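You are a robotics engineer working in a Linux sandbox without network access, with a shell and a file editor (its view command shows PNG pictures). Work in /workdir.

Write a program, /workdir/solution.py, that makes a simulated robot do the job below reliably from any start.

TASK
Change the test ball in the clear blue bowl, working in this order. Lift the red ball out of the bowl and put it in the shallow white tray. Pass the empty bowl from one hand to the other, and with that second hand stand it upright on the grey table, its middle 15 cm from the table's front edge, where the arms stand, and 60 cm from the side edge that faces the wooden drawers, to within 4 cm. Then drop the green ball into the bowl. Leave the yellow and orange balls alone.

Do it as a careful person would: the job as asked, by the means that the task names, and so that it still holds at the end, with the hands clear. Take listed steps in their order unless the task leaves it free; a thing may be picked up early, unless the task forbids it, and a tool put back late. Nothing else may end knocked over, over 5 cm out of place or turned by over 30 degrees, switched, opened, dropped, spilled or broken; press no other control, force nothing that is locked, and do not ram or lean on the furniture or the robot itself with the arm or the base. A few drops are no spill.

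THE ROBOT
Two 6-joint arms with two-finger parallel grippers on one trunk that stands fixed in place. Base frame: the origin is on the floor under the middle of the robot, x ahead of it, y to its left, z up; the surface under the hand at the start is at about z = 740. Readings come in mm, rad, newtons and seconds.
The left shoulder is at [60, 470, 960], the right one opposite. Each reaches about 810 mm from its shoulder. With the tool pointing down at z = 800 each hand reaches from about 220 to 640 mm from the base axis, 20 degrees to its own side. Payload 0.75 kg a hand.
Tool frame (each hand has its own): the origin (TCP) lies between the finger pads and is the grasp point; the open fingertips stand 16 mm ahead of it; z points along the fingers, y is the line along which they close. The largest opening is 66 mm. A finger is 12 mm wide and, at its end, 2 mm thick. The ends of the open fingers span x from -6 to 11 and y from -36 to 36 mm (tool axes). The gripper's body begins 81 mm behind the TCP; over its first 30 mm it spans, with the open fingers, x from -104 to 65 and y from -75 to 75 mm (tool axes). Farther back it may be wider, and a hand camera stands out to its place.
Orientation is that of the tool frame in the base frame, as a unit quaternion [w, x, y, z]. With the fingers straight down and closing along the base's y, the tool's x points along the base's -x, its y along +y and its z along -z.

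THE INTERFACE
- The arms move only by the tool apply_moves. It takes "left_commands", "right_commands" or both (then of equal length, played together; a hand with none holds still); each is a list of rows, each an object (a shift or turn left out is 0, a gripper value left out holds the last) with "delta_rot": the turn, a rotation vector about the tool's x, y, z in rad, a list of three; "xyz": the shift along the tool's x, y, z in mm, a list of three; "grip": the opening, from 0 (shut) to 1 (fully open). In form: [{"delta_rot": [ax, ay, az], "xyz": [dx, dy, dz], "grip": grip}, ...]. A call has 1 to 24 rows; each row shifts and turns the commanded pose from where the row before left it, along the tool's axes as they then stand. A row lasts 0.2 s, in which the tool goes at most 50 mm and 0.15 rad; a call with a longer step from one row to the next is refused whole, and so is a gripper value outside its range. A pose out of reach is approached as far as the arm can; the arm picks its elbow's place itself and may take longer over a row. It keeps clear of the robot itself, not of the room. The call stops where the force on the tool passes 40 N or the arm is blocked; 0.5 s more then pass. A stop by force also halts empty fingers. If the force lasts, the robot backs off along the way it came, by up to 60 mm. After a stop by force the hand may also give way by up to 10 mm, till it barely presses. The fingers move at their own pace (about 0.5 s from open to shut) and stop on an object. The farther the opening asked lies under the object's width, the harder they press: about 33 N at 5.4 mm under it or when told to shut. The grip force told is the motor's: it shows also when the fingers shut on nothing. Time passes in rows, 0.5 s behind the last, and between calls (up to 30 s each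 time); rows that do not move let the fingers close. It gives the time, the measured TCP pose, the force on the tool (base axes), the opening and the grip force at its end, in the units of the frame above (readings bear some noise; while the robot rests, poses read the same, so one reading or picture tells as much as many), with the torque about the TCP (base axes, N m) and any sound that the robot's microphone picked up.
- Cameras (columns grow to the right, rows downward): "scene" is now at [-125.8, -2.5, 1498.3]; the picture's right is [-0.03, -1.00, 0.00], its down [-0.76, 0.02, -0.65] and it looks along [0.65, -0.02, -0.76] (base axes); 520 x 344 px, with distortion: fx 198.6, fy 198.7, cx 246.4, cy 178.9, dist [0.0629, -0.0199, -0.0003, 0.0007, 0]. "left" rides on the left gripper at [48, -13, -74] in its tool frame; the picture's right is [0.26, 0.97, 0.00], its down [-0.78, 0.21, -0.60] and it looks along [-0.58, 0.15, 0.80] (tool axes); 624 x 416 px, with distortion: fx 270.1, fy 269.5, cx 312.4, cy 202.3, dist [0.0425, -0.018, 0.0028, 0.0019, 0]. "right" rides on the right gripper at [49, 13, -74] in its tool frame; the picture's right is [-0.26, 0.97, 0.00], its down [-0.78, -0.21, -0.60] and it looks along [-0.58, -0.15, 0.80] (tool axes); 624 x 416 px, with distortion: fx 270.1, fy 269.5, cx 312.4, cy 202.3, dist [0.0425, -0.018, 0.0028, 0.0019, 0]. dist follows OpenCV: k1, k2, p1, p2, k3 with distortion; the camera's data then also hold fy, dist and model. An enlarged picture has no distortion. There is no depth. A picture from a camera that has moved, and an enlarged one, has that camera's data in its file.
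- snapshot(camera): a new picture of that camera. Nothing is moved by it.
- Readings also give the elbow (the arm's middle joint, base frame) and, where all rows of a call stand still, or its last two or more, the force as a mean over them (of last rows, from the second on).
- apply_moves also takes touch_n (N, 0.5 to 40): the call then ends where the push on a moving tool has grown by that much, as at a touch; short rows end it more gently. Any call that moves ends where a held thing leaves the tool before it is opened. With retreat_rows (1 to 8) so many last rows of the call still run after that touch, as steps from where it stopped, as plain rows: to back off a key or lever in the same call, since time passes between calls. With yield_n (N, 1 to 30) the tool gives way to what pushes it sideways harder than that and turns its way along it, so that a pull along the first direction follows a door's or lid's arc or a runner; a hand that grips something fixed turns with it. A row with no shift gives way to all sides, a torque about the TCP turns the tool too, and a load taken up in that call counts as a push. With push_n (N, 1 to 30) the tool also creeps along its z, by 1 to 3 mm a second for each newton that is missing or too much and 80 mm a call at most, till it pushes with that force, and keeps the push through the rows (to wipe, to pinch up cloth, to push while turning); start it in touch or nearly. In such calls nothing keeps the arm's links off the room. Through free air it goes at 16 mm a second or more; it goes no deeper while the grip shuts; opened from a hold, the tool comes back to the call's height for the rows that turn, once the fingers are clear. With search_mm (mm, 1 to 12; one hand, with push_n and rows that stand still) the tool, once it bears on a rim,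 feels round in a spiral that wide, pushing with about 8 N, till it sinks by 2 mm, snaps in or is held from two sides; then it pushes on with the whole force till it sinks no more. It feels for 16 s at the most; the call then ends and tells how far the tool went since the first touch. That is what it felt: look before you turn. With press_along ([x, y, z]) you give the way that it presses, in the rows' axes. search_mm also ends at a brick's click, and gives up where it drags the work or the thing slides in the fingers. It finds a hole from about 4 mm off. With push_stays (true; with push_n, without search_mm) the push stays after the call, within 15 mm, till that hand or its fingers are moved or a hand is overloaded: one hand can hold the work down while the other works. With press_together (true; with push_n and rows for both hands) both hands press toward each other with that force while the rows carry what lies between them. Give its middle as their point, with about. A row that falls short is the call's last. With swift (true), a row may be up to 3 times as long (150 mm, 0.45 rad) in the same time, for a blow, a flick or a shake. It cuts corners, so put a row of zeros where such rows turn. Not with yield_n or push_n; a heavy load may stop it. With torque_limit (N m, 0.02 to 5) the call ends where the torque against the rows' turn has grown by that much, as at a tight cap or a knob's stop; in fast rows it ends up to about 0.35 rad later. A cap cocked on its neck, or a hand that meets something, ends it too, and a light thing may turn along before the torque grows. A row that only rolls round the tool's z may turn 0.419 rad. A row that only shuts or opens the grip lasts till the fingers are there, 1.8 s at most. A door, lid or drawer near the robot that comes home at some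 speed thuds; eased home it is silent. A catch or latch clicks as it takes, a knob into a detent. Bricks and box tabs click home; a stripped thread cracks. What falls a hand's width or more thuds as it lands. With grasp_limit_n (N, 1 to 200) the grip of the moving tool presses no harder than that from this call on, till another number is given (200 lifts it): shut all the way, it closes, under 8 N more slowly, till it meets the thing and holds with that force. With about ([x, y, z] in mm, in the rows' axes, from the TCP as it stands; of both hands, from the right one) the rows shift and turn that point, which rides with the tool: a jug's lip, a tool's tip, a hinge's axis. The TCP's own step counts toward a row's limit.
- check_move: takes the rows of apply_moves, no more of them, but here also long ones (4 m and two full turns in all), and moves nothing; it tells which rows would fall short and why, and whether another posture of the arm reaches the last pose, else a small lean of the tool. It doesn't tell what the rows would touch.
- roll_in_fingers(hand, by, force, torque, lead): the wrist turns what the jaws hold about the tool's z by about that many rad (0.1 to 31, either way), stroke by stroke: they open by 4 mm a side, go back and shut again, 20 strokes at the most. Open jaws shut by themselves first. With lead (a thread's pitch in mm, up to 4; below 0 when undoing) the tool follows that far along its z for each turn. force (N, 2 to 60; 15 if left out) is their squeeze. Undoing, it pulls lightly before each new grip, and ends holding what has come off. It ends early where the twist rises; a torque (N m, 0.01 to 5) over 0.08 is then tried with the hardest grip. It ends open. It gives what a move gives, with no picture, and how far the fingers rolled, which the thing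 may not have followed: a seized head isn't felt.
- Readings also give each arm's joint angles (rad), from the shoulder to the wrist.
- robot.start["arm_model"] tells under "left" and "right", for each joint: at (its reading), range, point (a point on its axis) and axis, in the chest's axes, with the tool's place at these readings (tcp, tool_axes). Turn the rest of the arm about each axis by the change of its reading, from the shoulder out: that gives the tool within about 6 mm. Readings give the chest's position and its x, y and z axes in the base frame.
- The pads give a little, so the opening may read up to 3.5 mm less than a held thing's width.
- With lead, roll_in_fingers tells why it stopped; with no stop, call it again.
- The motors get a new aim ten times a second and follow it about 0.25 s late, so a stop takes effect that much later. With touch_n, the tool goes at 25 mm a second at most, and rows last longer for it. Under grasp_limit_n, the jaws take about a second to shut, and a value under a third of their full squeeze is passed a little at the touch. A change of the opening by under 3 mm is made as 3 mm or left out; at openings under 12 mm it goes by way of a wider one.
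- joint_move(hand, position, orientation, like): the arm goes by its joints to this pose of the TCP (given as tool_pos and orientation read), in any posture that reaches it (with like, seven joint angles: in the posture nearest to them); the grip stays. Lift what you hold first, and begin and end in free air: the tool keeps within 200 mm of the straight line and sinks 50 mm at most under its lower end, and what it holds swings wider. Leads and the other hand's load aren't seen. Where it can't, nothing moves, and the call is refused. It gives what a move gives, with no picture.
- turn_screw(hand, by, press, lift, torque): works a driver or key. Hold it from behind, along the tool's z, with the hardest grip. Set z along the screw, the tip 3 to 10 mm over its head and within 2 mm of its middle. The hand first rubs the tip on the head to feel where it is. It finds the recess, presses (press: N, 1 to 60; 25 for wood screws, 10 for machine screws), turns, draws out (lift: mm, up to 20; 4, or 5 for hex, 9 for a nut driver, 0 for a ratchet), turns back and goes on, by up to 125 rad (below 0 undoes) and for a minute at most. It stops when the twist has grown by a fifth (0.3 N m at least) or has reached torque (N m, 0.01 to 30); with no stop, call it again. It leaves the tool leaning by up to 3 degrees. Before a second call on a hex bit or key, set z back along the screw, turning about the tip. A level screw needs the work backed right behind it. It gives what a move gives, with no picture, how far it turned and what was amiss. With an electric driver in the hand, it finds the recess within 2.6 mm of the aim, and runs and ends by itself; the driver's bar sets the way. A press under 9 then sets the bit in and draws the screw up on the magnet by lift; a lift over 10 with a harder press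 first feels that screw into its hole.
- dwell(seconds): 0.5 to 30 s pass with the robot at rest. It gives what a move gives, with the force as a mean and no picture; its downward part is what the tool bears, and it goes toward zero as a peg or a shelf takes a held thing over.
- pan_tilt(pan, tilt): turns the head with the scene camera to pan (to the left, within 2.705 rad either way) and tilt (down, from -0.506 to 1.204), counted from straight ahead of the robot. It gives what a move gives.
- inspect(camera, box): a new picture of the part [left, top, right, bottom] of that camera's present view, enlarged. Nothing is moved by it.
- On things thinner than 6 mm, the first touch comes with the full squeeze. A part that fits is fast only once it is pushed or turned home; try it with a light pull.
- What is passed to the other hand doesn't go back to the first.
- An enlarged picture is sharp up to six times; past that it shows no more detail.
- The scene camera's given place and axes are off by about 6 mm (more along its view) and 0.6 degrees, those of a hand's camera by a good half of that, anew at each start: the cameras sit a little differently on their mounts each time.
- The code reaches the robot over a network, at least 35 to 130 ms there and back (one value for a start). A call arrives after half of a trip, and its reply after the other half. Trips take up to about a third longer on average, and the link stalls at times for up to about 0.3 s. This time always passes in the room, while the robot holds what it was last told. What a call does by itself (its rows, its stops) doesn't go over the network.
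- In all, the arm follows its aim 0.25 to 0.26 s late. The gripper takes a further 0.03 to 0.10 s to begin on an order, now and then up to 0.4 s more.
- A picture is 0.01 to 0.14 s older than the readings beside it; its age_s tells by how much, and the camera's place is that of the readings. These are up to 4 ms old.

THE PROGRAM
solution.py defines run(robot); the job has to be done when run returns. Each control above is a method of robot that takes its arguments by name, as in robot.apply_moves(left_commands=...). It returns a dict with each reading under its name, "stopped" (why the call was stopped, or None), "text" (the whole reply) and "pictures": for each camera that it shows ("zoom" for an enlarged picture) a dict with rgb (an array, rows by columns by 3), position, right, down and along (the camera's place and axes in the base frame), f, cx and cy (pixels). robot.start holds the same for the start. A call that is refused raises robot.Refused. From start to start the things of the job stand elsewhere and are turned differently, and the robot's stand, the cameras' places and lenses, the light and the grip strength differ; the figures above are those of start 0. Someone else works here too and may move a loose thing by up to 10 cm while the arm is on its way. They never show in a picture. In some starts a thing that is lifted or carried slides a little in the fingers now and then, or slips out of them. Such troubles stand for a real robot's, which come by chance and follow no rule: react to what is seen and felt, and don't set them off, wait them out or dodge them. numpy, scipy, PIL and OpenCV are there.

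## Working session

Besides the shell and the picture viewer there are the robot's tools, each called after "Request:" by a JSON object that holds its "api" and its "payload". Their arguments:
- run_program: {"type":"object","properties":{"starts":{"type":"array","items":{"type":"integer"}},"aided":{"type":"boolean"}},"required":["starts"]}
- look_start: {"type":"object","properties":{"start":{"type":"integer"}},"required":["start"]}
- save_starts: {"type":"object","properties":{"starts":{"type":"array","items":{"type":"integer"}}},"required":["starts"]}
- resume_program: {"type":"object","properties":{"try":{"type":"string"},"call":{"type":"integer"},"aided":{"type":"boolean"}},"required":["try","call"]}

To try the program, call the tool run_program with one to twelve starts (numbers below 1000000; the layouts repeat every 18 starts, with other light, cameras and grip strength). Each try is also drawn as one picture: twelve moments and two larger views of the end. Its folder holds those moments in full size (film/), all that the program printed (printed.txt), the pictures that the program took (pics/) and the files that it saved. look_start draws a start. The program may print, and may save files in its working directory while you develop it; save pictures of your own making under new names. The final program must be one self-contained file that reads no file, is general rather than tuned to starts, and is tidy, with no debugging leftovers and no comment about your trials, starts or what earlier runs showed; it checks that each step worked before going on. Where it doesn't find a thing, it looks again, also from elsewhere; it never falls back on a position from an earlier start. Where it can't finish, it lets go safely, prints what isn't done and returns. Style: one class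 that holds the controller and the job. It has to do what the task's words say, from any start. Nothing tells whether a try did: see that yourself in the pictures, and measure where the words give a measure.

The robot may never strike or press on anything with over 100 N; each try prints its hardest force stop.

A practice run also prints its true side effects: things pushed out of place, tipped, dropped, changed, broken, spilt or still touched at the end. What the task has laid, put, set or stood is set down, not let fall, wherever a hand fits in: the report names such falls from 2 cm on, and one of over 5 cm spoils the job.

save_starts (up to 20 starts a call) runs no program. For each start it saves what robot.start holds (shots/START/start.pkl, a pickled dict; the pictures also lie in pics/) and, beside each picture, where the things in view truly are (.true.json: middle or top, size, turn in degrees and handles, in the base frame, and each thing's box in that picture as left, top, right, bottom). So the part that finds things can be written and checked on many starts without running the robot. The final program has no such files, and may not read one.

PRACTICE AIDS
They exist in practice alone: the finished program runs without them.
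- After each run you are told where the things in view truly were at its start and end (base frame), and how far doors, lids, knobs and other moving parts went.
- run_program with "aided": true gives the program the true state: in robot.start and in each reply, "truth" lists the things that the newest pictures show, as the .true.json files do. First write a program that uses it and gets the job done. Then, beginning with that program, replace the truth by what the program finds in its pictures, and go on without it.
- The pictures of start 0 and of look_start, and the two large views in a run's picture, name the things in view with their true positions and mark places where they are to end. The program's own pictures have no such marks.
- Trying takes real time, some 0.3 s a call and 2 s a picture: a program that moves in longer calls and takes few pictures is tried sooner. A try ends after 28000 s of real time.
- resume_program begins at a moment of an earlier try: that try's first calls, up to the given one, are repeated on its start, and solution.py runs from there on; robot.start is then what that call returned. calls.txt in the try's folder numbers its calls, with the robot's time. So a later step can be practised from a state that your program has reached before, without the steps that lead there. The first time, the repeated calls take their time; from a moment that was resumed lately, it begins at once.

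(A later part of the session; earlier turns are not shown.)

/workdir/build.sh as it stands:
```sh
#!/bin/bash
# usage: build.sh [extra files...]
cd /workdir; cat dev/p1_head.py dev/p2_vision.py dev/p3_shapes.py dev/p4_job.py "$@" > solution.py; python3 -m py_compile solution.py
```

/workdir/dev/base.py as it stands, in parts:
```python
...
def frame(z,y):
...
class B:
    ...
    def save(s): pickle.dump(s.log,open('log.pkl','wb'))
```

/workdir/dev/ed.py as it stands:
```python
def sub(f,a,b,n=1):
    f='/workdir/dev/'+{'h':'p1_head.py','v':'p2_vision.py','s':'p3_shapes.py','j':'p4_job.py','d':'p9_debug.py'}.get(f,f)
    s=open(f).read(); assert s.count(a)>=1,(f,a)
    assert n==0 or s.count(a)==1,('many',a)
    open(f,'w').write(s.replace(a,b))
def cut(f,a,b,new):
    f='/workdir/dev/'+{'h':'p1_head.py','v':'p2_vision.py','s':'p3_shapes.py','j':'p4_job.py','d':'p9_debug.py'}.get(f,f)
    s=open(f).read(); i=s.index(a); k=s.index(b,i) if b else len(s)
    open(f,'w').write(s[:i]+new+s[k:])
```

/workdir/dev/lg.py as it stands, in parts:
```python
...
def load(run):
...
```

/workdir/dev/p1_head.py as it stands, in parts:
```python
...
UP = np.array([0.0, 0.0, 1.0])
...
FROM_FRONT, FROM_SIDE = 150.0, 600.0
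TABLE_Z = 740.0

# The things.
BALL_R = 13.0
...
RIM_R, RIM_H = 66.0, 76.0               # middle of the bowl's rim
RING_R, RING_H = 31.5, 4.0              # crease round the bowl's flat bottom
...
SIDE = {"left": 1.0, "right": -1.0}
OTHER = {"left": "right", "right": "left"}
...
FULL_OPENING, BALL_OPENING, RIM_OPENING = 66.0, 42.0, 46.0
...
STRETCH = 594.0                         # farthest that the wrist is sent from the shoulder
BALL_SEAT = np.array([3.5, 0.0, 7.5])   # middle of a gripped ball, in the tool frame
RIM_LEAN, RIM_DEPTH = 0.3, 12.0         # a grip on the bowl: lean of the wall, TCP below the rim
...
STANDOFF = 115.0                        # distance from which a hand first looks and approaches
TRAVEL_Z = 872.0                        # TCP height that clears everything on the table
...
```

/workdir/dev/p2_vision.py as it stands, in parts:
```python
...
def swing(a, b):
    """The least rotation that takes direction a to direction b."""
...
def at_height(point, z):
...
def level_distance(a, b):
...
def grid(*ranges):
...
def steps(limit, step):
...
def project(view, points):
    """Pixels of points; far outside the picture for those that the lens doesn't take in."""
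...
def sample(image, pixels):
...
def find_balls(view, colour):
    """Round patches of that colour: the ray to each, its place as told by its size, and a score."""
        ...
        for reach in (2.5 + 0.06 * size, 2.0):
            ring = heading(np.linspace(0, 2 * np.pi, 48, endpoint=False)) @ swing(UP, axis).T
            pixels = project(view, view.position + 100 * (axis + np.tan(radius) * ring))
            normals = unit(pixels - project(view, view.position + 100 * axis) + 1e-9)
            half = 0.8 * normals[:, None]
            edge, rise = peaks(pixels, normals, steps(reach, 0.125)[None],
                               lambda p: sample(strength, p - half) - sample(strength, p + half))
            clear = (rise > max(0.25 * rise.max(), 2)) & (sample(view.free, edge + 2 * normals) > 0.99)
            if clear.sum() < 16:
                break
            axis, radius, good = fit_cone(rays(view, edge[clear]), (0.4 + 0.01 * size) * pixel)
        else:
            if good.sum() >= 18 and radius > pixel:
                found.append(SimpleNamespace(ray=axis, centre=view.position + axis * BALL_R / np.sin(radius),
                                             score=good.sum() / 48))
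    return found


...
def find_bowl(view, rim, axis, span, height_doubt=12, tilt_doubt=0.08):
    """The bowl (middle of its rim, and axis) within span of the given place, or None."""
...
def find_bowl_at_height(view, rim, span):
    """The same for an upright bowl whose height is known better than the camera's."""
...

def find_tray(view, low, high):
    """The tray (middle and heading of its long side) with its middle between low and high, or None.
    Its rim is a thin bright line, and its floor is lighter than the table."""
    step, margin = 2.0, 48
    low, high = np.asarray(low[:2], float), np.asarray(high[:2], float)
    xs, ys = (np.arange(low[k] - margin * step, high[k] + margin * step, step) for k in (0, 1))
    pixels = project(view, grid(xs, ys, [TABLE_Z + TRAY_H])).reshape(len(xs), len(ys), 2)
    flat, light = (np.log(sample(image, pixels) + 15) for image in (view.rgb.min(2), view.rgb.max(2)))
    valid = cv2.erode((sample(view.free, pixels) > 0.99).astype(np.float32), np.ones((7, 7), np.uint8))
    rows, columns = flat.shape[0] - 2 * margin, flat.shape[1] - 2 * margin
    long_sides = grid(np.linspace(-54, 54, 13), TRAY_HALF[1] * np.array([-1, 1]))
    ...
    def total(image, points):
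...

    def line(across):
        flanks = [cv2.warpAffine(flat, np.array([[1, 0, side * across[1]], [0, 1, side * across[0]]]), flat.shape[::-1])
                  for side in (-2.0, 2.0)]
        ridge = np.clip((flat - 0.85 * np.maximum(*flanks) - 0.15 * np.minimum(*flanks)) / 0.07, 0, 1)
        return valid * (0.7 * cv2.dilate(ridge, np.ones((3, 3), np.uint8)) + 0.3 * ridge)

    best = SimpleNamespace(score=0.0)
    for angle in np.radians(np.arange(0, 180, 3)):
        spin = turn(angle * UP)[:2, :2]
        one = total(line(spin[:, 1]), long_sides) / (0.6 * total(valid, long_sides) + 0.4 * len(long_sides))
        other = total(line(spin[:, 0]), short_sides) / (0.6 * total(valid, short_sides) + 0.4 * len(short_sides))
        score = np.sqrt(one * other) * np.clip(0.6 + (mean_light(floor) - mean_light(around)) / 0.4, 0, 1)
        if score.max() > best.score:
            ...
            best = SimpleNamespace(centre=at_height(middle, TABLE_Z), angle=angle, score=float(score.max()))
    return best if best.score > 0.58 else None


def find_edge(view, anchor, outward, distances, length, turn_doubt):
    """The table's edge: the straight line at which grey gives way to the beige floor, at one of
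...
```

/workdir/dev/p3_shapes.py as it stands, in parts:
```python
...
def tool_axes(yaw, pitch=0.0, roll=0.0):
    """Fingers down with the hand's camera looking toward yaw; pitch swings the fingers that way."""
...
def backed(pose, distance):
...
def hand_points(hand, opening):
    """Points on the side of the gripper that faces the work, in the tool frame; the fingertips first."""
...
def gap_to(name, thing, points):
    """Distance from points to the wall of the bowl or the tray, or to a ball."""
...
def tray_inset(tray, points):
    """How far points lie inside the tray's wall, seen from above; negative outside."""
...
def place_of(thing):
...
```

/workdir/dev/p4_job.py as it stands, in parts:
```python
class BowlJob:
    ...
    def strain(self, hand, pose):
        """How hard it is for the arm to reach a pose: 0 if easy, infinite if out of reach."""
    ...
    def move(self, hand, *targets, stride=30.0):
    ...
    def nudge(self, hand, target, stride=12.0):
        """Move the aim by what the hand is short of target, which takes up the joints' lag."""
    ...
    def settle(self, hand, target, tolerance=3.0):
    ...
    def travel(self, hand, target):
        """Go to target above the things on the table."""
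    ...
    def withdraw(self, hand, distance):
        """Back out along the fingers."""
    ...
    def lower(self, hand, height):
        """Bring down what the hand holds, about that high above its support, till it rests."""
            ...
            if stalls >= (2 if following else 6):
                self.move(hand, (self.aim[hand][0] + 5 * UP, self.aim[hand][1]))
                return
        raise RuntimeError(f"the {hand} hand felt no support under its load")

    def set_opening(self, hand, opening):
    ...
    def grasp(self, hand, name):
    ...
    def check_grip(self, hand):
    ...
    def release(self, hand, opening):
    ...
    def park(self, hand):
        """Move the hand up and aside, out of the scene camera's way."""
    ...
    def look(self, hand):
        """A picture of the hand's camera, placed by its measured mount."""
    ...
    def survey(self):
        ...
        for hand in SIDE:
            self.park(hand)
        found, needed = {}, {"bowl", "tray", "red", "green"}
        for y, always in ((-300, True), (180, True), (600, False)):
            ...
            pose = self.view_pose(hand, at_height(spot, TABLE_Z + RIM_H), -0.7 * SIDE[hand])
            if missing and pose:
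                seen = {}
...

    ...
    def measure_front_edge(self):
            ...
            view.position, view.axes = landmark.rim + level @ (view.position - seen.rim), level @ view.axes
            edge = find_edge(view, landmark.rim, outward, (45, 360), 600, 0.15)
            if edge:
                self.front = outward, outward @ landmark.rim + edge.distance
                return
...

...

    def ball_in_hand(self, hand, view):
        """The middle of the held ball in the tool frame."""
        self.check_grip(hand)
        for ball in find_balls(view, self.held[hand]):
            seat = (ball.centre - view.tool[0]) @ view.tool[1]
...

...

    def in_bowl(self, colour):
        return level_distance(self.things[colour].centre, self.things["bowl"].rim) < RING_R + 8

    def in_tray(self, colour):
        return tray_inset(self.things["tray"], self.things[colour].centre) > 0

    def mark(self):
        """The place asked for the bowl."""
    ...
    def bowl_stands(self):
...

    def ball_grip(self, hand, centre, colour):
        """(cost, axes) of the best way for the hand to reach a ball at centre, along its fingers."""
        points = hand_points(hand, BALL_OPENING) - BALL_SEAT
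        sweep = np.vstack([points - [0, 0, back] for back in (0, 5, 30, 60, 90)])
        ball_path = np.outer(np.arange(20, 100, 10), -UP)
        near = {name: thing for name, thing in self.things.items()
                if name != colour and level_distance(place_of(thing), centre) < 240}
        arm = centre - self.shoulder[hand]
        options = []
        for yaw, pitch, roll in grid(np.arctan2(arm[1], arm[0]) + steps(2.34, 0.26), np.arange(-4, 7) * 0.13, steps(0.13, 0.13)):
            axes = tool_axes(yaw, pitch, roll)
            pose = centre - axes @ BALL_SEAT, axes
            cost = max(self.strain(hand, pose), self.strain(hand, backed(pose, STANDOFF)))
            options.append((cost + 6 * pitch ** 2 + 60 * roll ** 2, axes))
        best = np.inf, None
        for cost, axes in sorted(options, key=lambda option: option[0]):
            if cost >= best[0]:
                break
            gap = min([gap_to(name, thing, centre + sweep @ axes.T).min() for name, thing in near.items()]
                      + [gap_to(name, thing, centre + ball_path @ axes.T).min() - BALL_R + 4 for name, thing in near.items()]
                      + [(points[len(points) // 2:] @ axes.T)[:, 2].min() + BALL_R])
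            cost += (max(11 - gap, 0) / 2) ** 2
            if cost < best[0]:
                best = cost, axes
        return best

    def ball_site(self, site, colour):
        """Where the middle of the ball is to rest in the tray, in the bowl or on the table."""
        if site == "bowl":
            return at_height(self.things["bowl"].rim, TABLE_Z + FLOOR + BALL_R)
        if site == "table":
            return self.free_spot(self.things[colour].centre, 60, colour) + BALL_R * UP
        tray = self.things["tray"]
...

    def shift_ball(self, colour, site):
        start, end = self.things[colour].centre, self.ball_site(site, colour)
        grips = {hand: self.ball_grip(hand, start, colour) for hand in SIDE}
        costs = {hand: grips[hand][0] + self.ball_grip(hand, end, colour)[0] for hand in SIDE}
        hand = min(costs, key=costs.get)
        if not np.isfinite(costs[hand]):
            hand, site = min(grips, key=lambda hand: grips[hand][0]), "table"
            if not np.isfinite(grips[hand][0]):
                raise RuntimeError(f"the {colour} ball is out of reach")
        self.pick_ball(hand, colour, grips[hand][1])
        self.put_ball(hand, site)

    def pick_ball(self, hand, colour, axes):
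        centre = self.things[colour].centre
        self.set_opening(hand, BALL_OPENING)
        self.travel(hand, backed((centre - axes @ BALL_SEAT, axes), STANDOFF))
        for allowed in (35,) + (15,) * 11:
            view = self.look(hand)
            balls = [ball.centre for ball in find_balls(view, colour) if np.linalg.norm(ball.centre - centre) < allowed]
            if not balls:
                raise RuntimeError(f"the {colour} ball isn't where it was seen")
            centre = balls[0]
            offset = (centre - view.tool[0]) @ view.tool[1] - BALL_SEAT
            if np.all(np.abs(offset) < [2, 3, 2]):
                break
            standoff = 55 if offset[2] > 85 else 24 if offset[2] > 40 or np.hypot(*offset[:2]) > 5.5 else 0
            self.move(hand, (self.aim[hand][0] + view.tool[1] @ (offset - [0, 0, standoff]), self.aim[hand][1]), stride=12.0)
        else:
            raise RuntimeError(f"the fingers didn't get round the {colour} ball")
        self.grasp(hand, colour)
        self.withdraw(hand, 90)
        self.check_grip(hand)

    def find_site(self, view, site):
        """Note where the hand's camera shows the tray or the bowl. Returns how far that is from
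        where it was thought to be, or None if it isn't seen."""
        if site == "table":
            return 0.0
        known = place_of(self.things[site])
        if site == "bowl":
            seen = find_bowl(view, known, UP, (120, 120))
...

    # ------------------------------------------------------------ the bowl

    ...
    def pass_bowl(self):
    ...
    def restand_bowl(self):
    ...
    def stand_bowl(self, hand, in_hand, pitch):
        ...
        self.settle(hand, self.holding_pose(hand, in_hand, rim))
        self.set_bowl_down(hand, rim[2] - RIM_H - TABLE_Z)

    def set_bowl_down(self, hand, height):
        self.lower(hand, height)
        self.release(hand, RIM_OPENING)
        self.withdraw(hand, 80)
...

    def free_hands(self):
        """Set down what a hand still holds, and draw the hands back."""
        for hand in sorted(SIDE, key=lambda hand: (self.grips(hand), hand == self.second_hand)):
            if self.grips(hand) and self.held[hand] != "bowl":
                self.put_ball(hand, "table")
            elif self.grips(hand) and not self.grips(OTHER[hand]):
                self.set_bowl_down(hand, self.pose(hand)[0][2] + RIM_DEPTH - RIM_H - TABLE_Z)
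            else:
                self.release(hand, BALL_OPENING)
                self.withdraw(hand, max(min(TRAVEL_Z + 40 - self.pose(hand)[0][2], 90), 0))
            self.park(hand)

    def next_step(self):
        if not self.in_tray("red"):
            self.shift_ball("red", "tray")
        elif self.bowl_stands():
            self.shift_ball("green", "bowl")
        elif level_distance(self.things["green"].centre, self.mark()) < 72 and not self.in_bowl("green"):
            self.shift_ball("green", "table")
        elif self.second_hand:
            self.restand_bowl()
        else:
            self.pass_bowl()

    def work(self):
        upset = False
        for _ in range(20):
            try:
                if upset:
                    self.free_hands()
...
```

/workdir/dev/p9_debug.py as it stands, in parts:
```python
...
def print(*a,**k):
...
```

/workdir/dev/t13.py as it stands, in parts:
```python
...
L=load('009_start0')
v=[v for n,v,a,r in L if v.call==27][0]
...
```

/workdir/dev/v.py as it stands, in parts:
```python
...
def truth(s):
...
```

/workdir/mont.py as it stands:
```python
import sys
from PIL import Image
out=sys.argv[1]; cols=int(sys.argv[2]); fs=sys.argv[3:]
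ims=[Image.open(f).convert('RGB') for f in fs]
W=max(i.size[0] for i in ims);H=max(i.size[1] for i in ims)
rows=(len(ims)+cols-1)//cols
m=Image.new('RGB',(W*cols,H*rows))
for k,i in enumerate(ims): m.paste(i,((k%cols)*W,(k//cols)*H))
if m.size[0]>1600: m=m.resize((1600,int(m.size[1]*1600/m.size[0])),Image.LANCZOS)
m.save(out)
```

View /tmp/m.png

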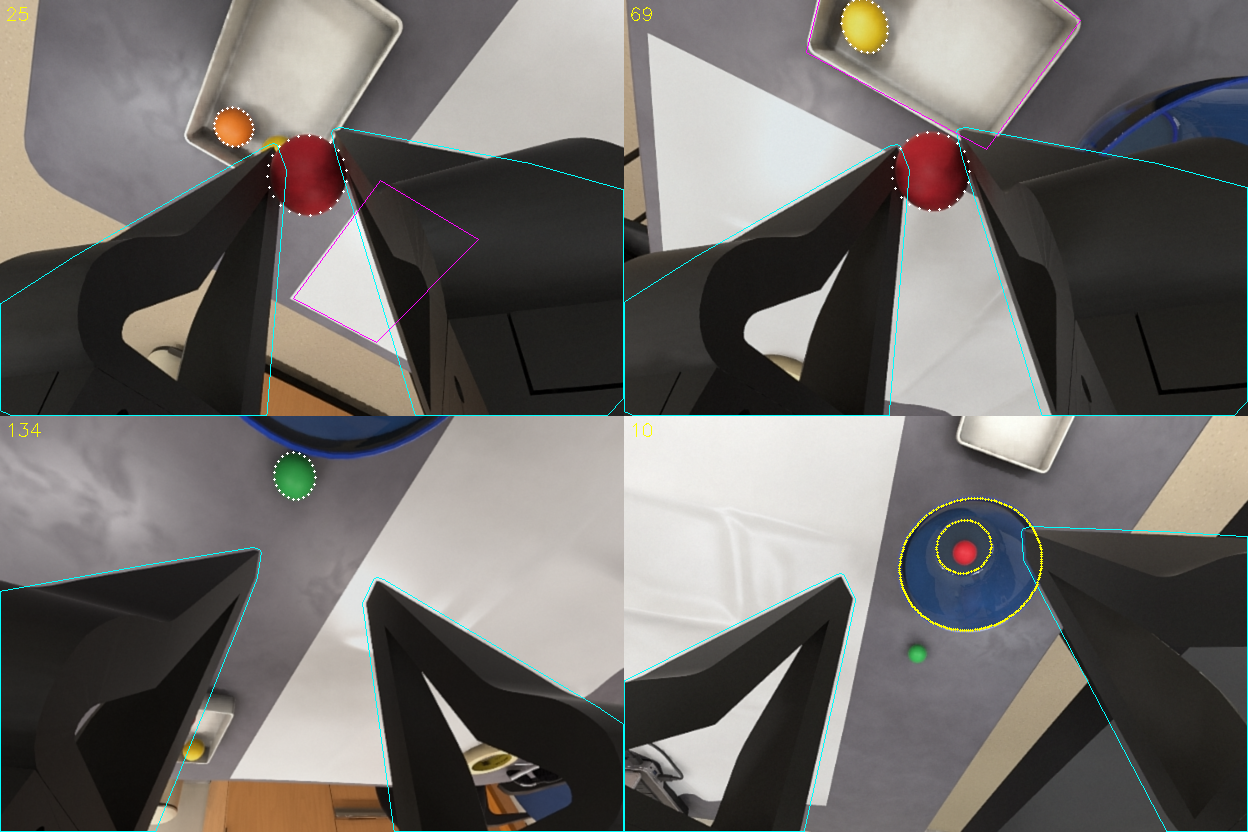

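```bash
cd /workdir && cat > dev/t14.py <<'E'
exec(open('/workdir/dev/lg.py').read())
fs=[]
for run in sys.argv[1:]:
  s=int(run.split('start')[1]); L=load(run); T=truth(s%18)
  es=[i for i,x in enumerate(L) if x[0]=='find_edge']
  side=L[es[0]]; i=es[1]
  hb=[x for x in L[:i] if x[0]=='find_bowl' and hasattr(x[1],'tool')][-1]; v=hb[1]
  seen=find_bowl(v,hb[2][0],UP,(120,120))
  level=swing(seen.axis,UP); rim=T['bowl']
  v.position,v.axes=rim+level@(v.position-seen.rim),level@v.axes
  e=find_edge(v,rim,np.array([-1.,0,0]),(45,360),600,0.15)
  sb=[x for x in L[:i] if x[0]=='find_bowl' and not hasattr(x[1],'tool')][-1]
  lm=find_bowl_at_height(sb[1],sb[2][0],(40,40))
  r=side[3]; yedge=-(r.distance+r.normal[0]*(450-lm.rim[0]))/abs(r.normal[1])
  print(s,'front err',e.distance-(rim[0]-T['goal'][0]+150),'n',round(e.normal[1]*57.3,1),'score',round(e.score),'| side slant',round(r.normal[0]*57.3,1),'bowl-side err',round((lm.rim[1]-yedge)-(rim[1]-T['goal'][1]+600),1),'scene off',(lm.rim-rim)[:2])
  xs,ys=np.arange(120,330,0.7),np.arange(rim[1]-300,rim[1]+300,1.5)
  px=project(v,grid(xs,ys,[740])).reshape(len(xs),len(ys),2)
  im=np.stack([sample(v.rgb[...,k],px) for k in range(3)],-1).astype(np.uint8).copy()
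  k=int((T['goal'][0]-150-120)/0.7); im[k,190:210]=(255,0,0)
  k=int((rim[0]-e.distance-120)/0.7); im[k,195:205]=(0,255,0)
  Image.fromarray(im[::-1,::-1]).save(f'/tmp/e{s}.png'); fs.append(f'/tmp/e{s}.png')
os.system('python3 mont.py /tmp/m.png 3 '+' '.join(fs))
E
python3 dev/t14.py $(cd runs; ls -d 008*)
```

```text
0 front err -2.0 n 6.4 score 165 | side slant -0.9 bowl-side err -2.1 scene off [6.  5.3]
1 front err -8.0 n 1.8 score 318 | side slant -1.4 bowl-side err 2.3 scene off [19.6 -1.3]
2 front err -7.0 n -0.9 score 324 | side slant -0.5 bowl-side err 8.4 scene off [ 2.2 -8.9]
3 front err -4.0 n -0.9 score 259 | side slant -0.5 bowl-side err -0.8 scene off [-7.6  1.2]
4 front err -2.0 n 4.6 score 239 | side slant -1.4 bowl-side err 6.9 scene off [-0.7 -1.4]
5 front err -7.0 n 4.6 score 348 | side slant 0.5 bowl-side err 4.7 scene off [3.8 0.4]
6 front err -8.0 n 2.3 score 322 | side slant -0.5 bowl-side err 1.9 scene off [10.3 -1.5]
7 front err -5.0 n 1.8 score 284 | side slant -0.9 bowl-side err -2.8 scene off [ 3.5 -2. ]
8 front err -6.0 n -2.7 score 324 | side slant -0.9 bowl-side err -3.0 scene off [-2.9  9.6]
```

View /tmp/m.png

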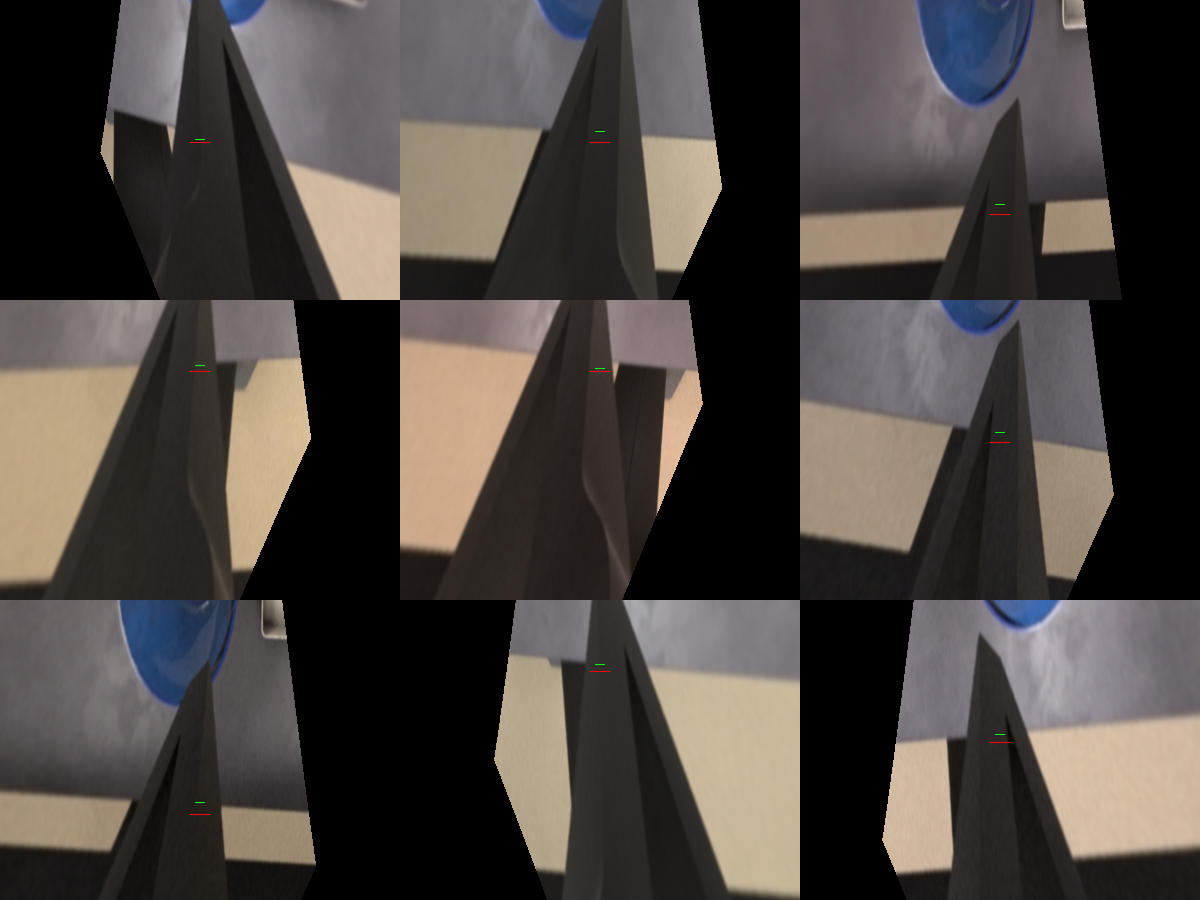

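```bash
cd /workdir && python3 - <<'E'
exec(open('dev/ed.py').read())
sub('h','BALL_SEAT = np.array([3.5, 0.0, 7.5])','BALL_SEAT = np.array([3.5, 0.0, 8.5])')
sub('h','TABLE_Z = 740.0\n','TABLE_Z = 740.0\nEDGE_ROUNDING = 4.0                     # seen from above and behind, the table ends this much early\n')
sub('v','''def find_tray(view, low, high):
    """The tray (middle and heading of its long side) with its middle between low and high, or None.
    Its rim is a thin bright line, and its floor is lighter than the table."""''','''def find_tray(view, low, high, angles=np.radians(np.arange(0, 180, 3)), least_score=0.6):
    """The tray (middle and heading of its long side) with its middle between low and high, or None.
    Its rim is a thin bright line, and its floor is lighter than the table."""''')
sub('v','for angle in np.radians(np.arange(0, 180, 3)):','for angle in angles:')
sub('v',' / (0.6 * total(valid, long_sides) + 0.4 * len(long_sides))',' / len(long_sides)')
sub('v',' / (0.6 * total(valid, short_sides) + 0.4 * len(short_sides))',' / len(short_sides)')
sub('v','best.score > 0.58','best.score > least_score')
sub('v','clear.sum() < 16','clear.sum() < 14')
sub('v','good.sum() >= 18','good.sum() >= 16')
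sub('j','(45, 360), 600, 0.15)','(45, 360), 600, 0.25)')
sub('j','outward @ landmark.rim + edge.distance','outward @ landmark.rim + edge.distance + EDGE_ROUNDING')
sub('j','''                self.move(hand, (self.aim[hand][0] + 5 * UP, self.aim[hand][1]))
''','''                self.move(hand, (at_height(self.aim[hand][0], self.pose(hand)[0][2] + 3), self.aim[hand][1]))
''')
sub('j','''found, needed = {}, {"bowl", "tray", "red", "green"}''','''found, needed = {}, {"bowl", "tray", "red", "green"} - set(self.held.values())''')
sub('j','''            if missing and pose:''','''            if missing and pose and not self.held[hand]:''')
cut('j','    def ball_grip','    def ball_site','''    def ball_grip(self, hand, centre, colour):
        """(cost, axes) of the best way for the hand to reach a ball at centre along its fingers,
        clear of the other things and with the ball in its camera's sight."""
        points = hand_points(hand, BALL_OPENING) - BALL_SEAT
        backs = np.outer([0, 5, 30, 60, 90], UP)
        sweep = (points - backs[:, None]).reshape(-1, 3)
        shares = np.linspace(0.15, 0.9, 12)[:, None]
        sight = shares[..., None] * (self.mount[hand][0] - BALL_SEAT - backs)
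        near = {name: thing for name, thing in self.things.items()
                if name != colour and level_distance(place_of(thing), centre) < 260}
        options = []
        for yaw, pitch, roll in grid(steps(3.0, 0.26), [-0.3, -0.15, 0, 0.15, 0.3, 0.45, 0.65], steps(0.39, 0.13)):
            axes = tool_axes(yaw, pitch, roll)
            pose = centre - axes @ BALL_SEAT, axes
            cost = max(self.strain(hand, pose), self.strain(hand, backed(pose, STANDOFF)))
            options.append((cost + 6 * pitch ** 2 + 90 * roll ** 2, axes))
        best = np.inf, None
        for cost, axes in sorted(options, key=lambda option: option[0]):
            if cost >= best[0]:
                break
            gaps = [(points[len(points) // 2:] @ axes.T)[:, 2].min() + BALL_R]
            for name, thing in near.items():
                gaps.append(gap_to(name, thing, centre + sweep @ axes.T).min())
                gaps.append(gap_to(name, thing, centre - np.outer(np.arange(10, 90, 8), axes[:, 2])).min() - BALL_R + 4)
                if name == "bowl":
                    cost += 1.5 * max(3 - (gap_to(name, thing, centre + sight @ axes.T) - BALL_R * (1 - shares)).min(), 0)
            cost += (max(11 - min(gaps), 0) / 2) ** 2
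            if cost < best[0]:
                best = cost, axes
        return best

''')
cut('j','    def shift_ball','    # ------------------------------------------------------------ the bowl','''    def shift_ball(self, colour, site):
        """Take the ball to the site with the hand that does it best; if none reaches both the ball
        and the site, to a free spot of the table."""
        hand = self.hand_with(colour)
        if hand is None:
            start, end = self.things[colour].centre, self.ball_site(site, colour)
            grips = {hand: self.ball_grip(hand, start, colour) for hand in SIDE}
            hand = min(SIDE, key=lambda hand: grips[hand][0] + min(self.ball_grip(hand, end, colour)[0], 1000))
            if grips[hand][1] is None:
                raise RuntimeError(f"the {colour} ball is out of reach")
            self.pick_ball(hand, colour, grips[hand][1])
        self.put_ball(hand, site)

    def pick_ball(self, hand, colour, axes):
        centre = self.things[colour].centre
        self.set_opening(hand, BALL_OPENING)
        self.travel(hand, backed((centre - axes @ BALL_SEAT, axes), STANDOFF))
        for allowed in (42,) + (15,) * 11:
            view = self.look(hand)
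            balls = [ball.centre for ball in find_balls(view, colour) if np.linalg.norm(ball.centre - centre) < allowed]
            if not balls:
                raise RuntimeError(f"the {colour} ball isn't where it was seen")
            centre = balls[0]
            offset = (centre - view.tool[0]) @ view.tool[1] - BALL_SEAT
            if np.all(np.abs(offset) < [2, 3, 2]):
                break
            standoff = 55 if offset[2] > 85 else 24 if offset[2] > 40 or np.hypot(*offset[:2]) > 5.5 else 0
            self.move(hand, (self.aim[hand][0] + view.tool[1] @ (offset - [0, 0, standoff]), self.aim[hand][1]), stride=12.0)
        else:
            raise RuntimeError(f"the fingers didn't get round the {colour} ball")
        self.grasp(hand, colour)
        self.withdraw(hand, 90)
        self.check_grip(hand)

    def confirm_site(self, view, site):
        """Note where the hand's camera shows the tray or the bowl."""
        known = self.things[site]
        if site == "bowl":
            seen = find_bowl(view, known.rim, UP, (40, 40))
        else:
            seen = find_tray(view, known.centre - 40, known.centre + 40, known.angle + steps(0.2, 0.05), 0.35)
        if seen is None:
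            raise RuntimeError(f"the {site} isn't where it was seen")
        return place_of(seen) - place_of(known)

    def put_ball(self, hand, site):
        colour = self.held[hand]
        centre = self.ball_site(site, colour)
        axes = self.ball_grip(hand, centre, colour)[1]
        if axes is None:
            site, centre = "table", self.ball_site("table", colour)
            axes = self.ball_grip(hand, centre, colour)[1]
        if axes is None:
            raise RuntimeError(f"there is no place for the {colour} ball in the {hand} hand's reach")
        self.travel(hand, backed((centre - axes @ BALL_SEAT, axes), STANDOFF + 10))
        if site != "table":
            centre = centre + self.confirm_site(self.look(hand), site)
        self.nudge(hand, backed((centre - axes @ BALL_SEAT, axes), 50))
        rest = centre - axes @ self.ball_in_hand(hand)
        self.nudge(hand, backed((rest, axes), 16))
        if site == "bowl":
            self.settle(hand, (rest + 9 * UP, axes))
        else:
            self.settle(hand, (rest + 14 * UP, axes))
            self.lower(hand, self.pose(hand)[0][2] - rest[2])
        self.check_grip(hand)
        self.release(hand, BALL_OPENING - 4)
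        self.withdraw(hand, 90)

''')
sub('j','''    def ball_in_hand(self, hand, view):
        """The middle of the held ball in the tool frame."""
        self.check_grip(hand)
''','''    def ball_in_hand(self, hand):
        """The middle of the held ball in the tool frame."""
        self.check_grip(hand)
        view = self.look(hand)
''')
sub('j','''    def in_bowl(self, colour):
        return level_distance(self.things[colour].centre, self.things["bowl"].rim) < RING_R + 8

    def in_tray(self, colour):
        return tray_inset(self.things["tray"], self.things[colour].centre) > 0
''','''    def hand_with(self, name):
        return next((hand for hand in SIDE if self.held[hand] == name), None)

    def in_bowl(self, colour):
        return not self.hand_with(colour) and level_distance(self.things[colour].centre, self.things["bowl"].rim) < RING_R + 6

    def in_tray(self, colour):
        return not self.hand_with(colour) and tray_inset(self.things["tray"], self.things[colour].centre) > 0
''')
cut('j','    def free_hands','    def work','''    def free_hands(self):
        """Draw both hands back. The bowl is set down first; a ball stays in the hand."""
        for hand in sorted(SIDE, key=lambda hand: (self.grips(hand), hand == self.second_hand)):
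            if self.grips(hand) and self.held[hand] == "bowl":
                if not self.grips(OTHER[hand]):
                    self.lower(hand, self.pose(hand)[0][2] + RIM_DEPTH - RIM_H - TABLE_Z)
                self.release(hand, RIM_OPENING)
            elif not self.grips(hand):
                self.release(hand, BALL_OPENING)
            if self.pose(hand)[0][2] < TRAVEL_Z + 30:
                self.withdraw(hand, min(TRAVEL_Z + 30 - self.pose(hand)[0][2], 90))
            self.park(hand)

    def next_step(self):
        green_in_the_way = level_distance(self.things["green"].centre, self.mark()) < 72 or self.in_bowl("green")
        if self.hand_with("green") and not (self.in_tray("red") and self.bowl_stands()):
            self.shift_ball("green", "table")
        elif not self.in_tray("red"):
            self.shift_ball("red", "tray")
        elif self.bowl_stands():
            self.shift_ball("green", "bowl")
        elif green_in_the_way:
            self.shift_ball("green", "table")
        elif self.second_hand:
            self.restand_bowl()
        else:
            self.pass_bowl()

''')
sub('j','''        self.set_bowl_down(hand, rim[2] - RIM_H - TABLE_Z)

    def set_bowl_down(self, hand, height):
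        self.lower(hand, height)
''','''        self.lower(hand, rim[2] - RIM_H - TABLE_Z)
''')
sub('j','for _ in range(20):','for _ in range(12):')
E
cat > dev/rep.py <<'E'
import sys,re,glob,numpy as np
for d in sorted(glob.glob(f'/workdir/runs/{sys.argv[1]}_start*'),key=lambda d:int(d.split('start')[1])):
    L=open(d+'/debug.txt').read().split('\n'); Fs=[]
    for l in L:
        m=re.search(r' F \[([^\]]*)\]',l)
        if m: Fs.append(np.linalg.norm([float(x) for x in m.group(1).split()]))
    print('==',d.split('/')[-1],'maxF %.0f'%max(Fs))
    for l in L:
        if 'PRINT' in l or (' move ' in l and not re.search(r' w [\d.]+\s*$',l)): print('  ',l[:330])
E
./build.sh dev/p9_debug.py
```

```text
(no output)
```

Request:
{"api": "run_program", "payload": {"starts": [1,2,3,4,5,6], "aided": true}}

```text
start 1: the program ran to its end; ended at 339 s after 257 calls; force stops 0; side effects: none; picture: runs/011_start1/film.png
truly, at the start (base frame, mm): ball middle [410.0, -148.0, 757.0], turned -90.0 degrees; ball tray middle [410.0, -308.0, 752.0], turned -90.0 degrees; bowl middle [410.0, -148.0, 778.0], turned -90.0 degrees; table front strip top [370.0, 118.0, 740.0], turned -90.0 degrees; ball middle [422.0, 15.0, 753.0], turned -9.0 degrees; ball middle [392.0, -348.0, 757.0], turned -90.0 degrees; ball middle [428.0, -348.0, 757.0], turned -90.0 degrees
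truly, at the end (base frame, mm): ball middle [403.0, -278.0, 757.0], turned 63.0 degrees; ball tray middle [408.0, -308.0, 752.0], turned -90.0 degrees; bowl middle [387.0, 105.0, 778.0], turned -100.0 degrees; ball middle [418.0, 14.0, 753.0], turned -6.0 degrees; ball middle [390.0, -349.0, 757.0], turned -90.0 degrees; ball middle [426.0, -348.0, 757.0], turned -90.0 degrees; plastic table sheet middle [725.0, 50.0, 741.0], its own corners [[509.0, 562.0, 740.0], [506.0, -480.0, 740.0], [954.0, -479.0, 740.0], [955.0, 387.0, 740.0]], 100% lying open
Setback: the green ball isn't where it was seen
Setback: the green ball isn't where it was seen
Setback: the green ball isn't where it was seen
Setback: the green ball isn't where it was seen
Setback: the green ball isn't where it was seen
Setback: the green ball isn't where it was seen
Setback: the green ball isn't where it was seen
Setback: the green ball isn't where it was seen
Setback: the green ball isn't where it was seen
Setback: the green ball isn't where it was seen
Not done: drop the green ball into the bowl

start 2: the program ran to its end; ended at 153 s after 118 calls; force stops 0; side effects: none; picture: runs/011_start2/film.png
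truly, at the start (base frame, mm): ball middle [360.0, -57.0, 757.0], turned -90.0 degrees; ball tray middle [360.0, -217.0, 752.0], turned -90.0 degrees; bowl middle [360.0, -57.0, 778.0], turned -90.0 degrees; table front strip top [320.0, 218.0, 740.0], turned -90.0 degrees; ball middle [426.0, 124.0, 753.0], turned 87.0 degrees; ball middle [342.0, -257.0, 757.0], turned -90.0 degrees; ball middle [378.0, -257.0, 757.0], turned -90.0 degrees; plastic table sheet middle [675.0, 150.0, 741.0], its own corners [[459.0, 662.0, 740.0], [456.0, -380.0, 740.0], [904.0, -379.0, 740.0], [905.0, 487.0, 740.0]], 100% lying open
truly, at the end (base frame, mm): ball middle [361.0, -199.0, 757.0], turned 151.0 degrees; ball tray middle [359.0, -218.0, 752.0], turned -90.0 degrees; bowl middle [329.0, 189.0, 778.0], turned -98.0 degrees; table front strip top [320.0, 218.0, 740.0], turned -90.0 degrees; ball middle [333.0, 193.0, 757.0], turned 88.0 degrees; ball middle [377.0, -258.0, 757.0], turned -90.0 degrees; ball middle [341.0, -258.0, 757.0], turned -90.0 degrees
Done; the bowl stands 10 mm from its mark.

start 3: the program ran to its end; ended at 150 s after 109 calls; force stops 0; side effects: none; picture: runs/011_start3/film.png
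truly, at the start (base frame, mm): ball middle [460.0, -92.0, 757.0], turned -90.0 degrees; ball tray middle [460.0, -252.0, 752.0], turned -90.0 degrees; bowl middle [460.0, -92.0, 778.0], turned -90.0 degrees; table front strip top [420.0, 218.0, 740.0], turned -90.0 degrees; ball middle [433.0, 36.0, 753.0], turned 167.0 degrees; ball middle [442.0, -292.0, 757.0], turned -90.0 degrees; ball middle [478.0, -292.0, 757.0], turned -90.0 degrees
truly, at the end (base frame, mm): ball middle [452.0, -226.0, 757.0], turned -135.0 degrees; ball tray middle [459.0, -252.0, 752.0], turned -90.0 degrees; bowl middle [423.0, 209.0, 778.0], turned -95.0 degrees; table front strip top [420.0, 218.0, 740.0], turned -90.0 degrees; ball middle [424.0, 211.0, 757.0], turned -178.0 degrees; ball middle [441.0, -292.0, 757.0], turned -90.0 degrees; ball middle [477.0, -292.0, 757.0], turned -90.0 degrees
Done; the bowl stands 9 mm from its mark.

start 4: the program ran to its end; ended at 140 s after 106 calls; force stops 0; side effects: none; picture: runs/011_start4/film.png
truly, at the start (base frame, mm): ball middle [460.0, -1.0, 757.0], turned -90.0 degrees; ball tray middle [460.0, -161.0, 752.0], turned -90.0 degrees; bowl middle [460.0, -1.0, 778.0], turned -90.0 degrees; table front strip top [420.0, 118.0, 740.0], turned -90.0 degrees; ball middle [520.0, 109.0, 753.0], turned -90.0 degrees; ball middle [442.0, -201.0, 757.0], turned -90.0 degrees; ball middle [478.0, -201.0, 757.0], turned -90.0 degrees
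truly, at the end (base frame, mm): ball middle [457.0, -146.0, 757.0], turned -60.0 degrees; ball tray middle [458.0, -162.0, 752.0], turned -90.0 degrees; bowl middle [428.0, 99.0, 778.0], turned -93.0 degrees; table front strip top [420.0, 118.0, 740.0], turned -90.0 degrees; ball middle [430.0, 97.0, 757.0], turned -165.0 degrees; ball middle [440.0, -202.0, 757.0], turned -90.0 degrees; ball middle [476.0, -202.0, 757.0], turned -90.0 degrees
Done; the bowl stands 4 mm from its mark.

start 5: the program ran to its end; ended at 148 s after 107 calls; force stops 0; side effects: none; picture: runs/011_start5/film.png
truly, at the start (base frame, mm): ball middle [410.0, -106.0, 757.0], turned -90.0 degrees; ball tray middle [410.0, -266.0, 752.0], turned -90.0 degrees; bowl middle [410.0, -106.0, 778.0], turned -90.0 degrees; table front strip top [370.0, 168.0, 740.0], turned -90.0 degrees; ball middle [342.0, 0.0, 753.0], turned -147.0 degrees; ball middle [392.0, -306.0, 757.0], turned -90.0 degrees; ball middle [428.0, -306.0, 757.0], turned -90.0 degrees
truly, at the end (base frame, mm): ball middle [401.0, -244.0, 757.0], turned 136.0 degrees; ball tray middle [409.0, -267.0, 752.0], turned -90.0 degrees; bowl middle [370.0, 143.0, 778.0], turned -99.0 degrees; table front strip top [370.0, 168.0, 740.0], turned -90.0 degrees; ball middle [374.0, 146.0, 757.0], turned -134.0 degrees; ball middle [391.0, -307.0, 757.0], turned -90.0 degrees; ball middle [427.0, -307.0, 757.0], turned -90.0 degrees
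Done; the bowl stands 15 mm from its mark.

start 6: the program ran to its end; ended at 187 s after 144 calls; force stops 0; side effects: none; picture: runs/011_start6/film.png
truly, at the start (base frame, mm): ball middle [360.0, -143.0, 757.0], turned -90.0 degrees; ball tray middle [360.0, -303.0, 752.0], turned -90.0 degrees; bowl middle [360.0, -143.0, 778.0], turned -90.0 degrees; table front strip top [320.0, 168.0, 740.0], turned -90.0 degrees; ball middle [428.0, 8.0, 753.0], turned 24.0 degrees; ball middle [342.0, -343.0, 757.0], turned -90.0 degrees; ball middle [378.0, -343.0, 757.0], turned -90.0 degrees
truly, at the end (base frame, mm): ball middle [352.0, -283.0, 757.0], turned 133.0 degrees; ball tray middle [358.0, -304.0, 752.0], turned -90.0 degrees; bowl middle [349.0, 162.0, 778.0], turned -102.0 degrees; table front strip top [320.0, 168.0, 740.0], turned -90.0 degrees; ball middle [348.0, 164.0, 757.0], turned 24.0 degrees; ball middle [377.0, -344.0, 757.0], turned -90.0 degrees; ball middle [341.0, -344.0, 757.0], turned -90.0 degrees
Setback: the bowl isn't seen in the left hand
Setback: the left hand doesn't see the bowl where it was
Setback: the bowl isn't seen in the left hand
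Done; the bowl stands 19 mm from its mark.
```

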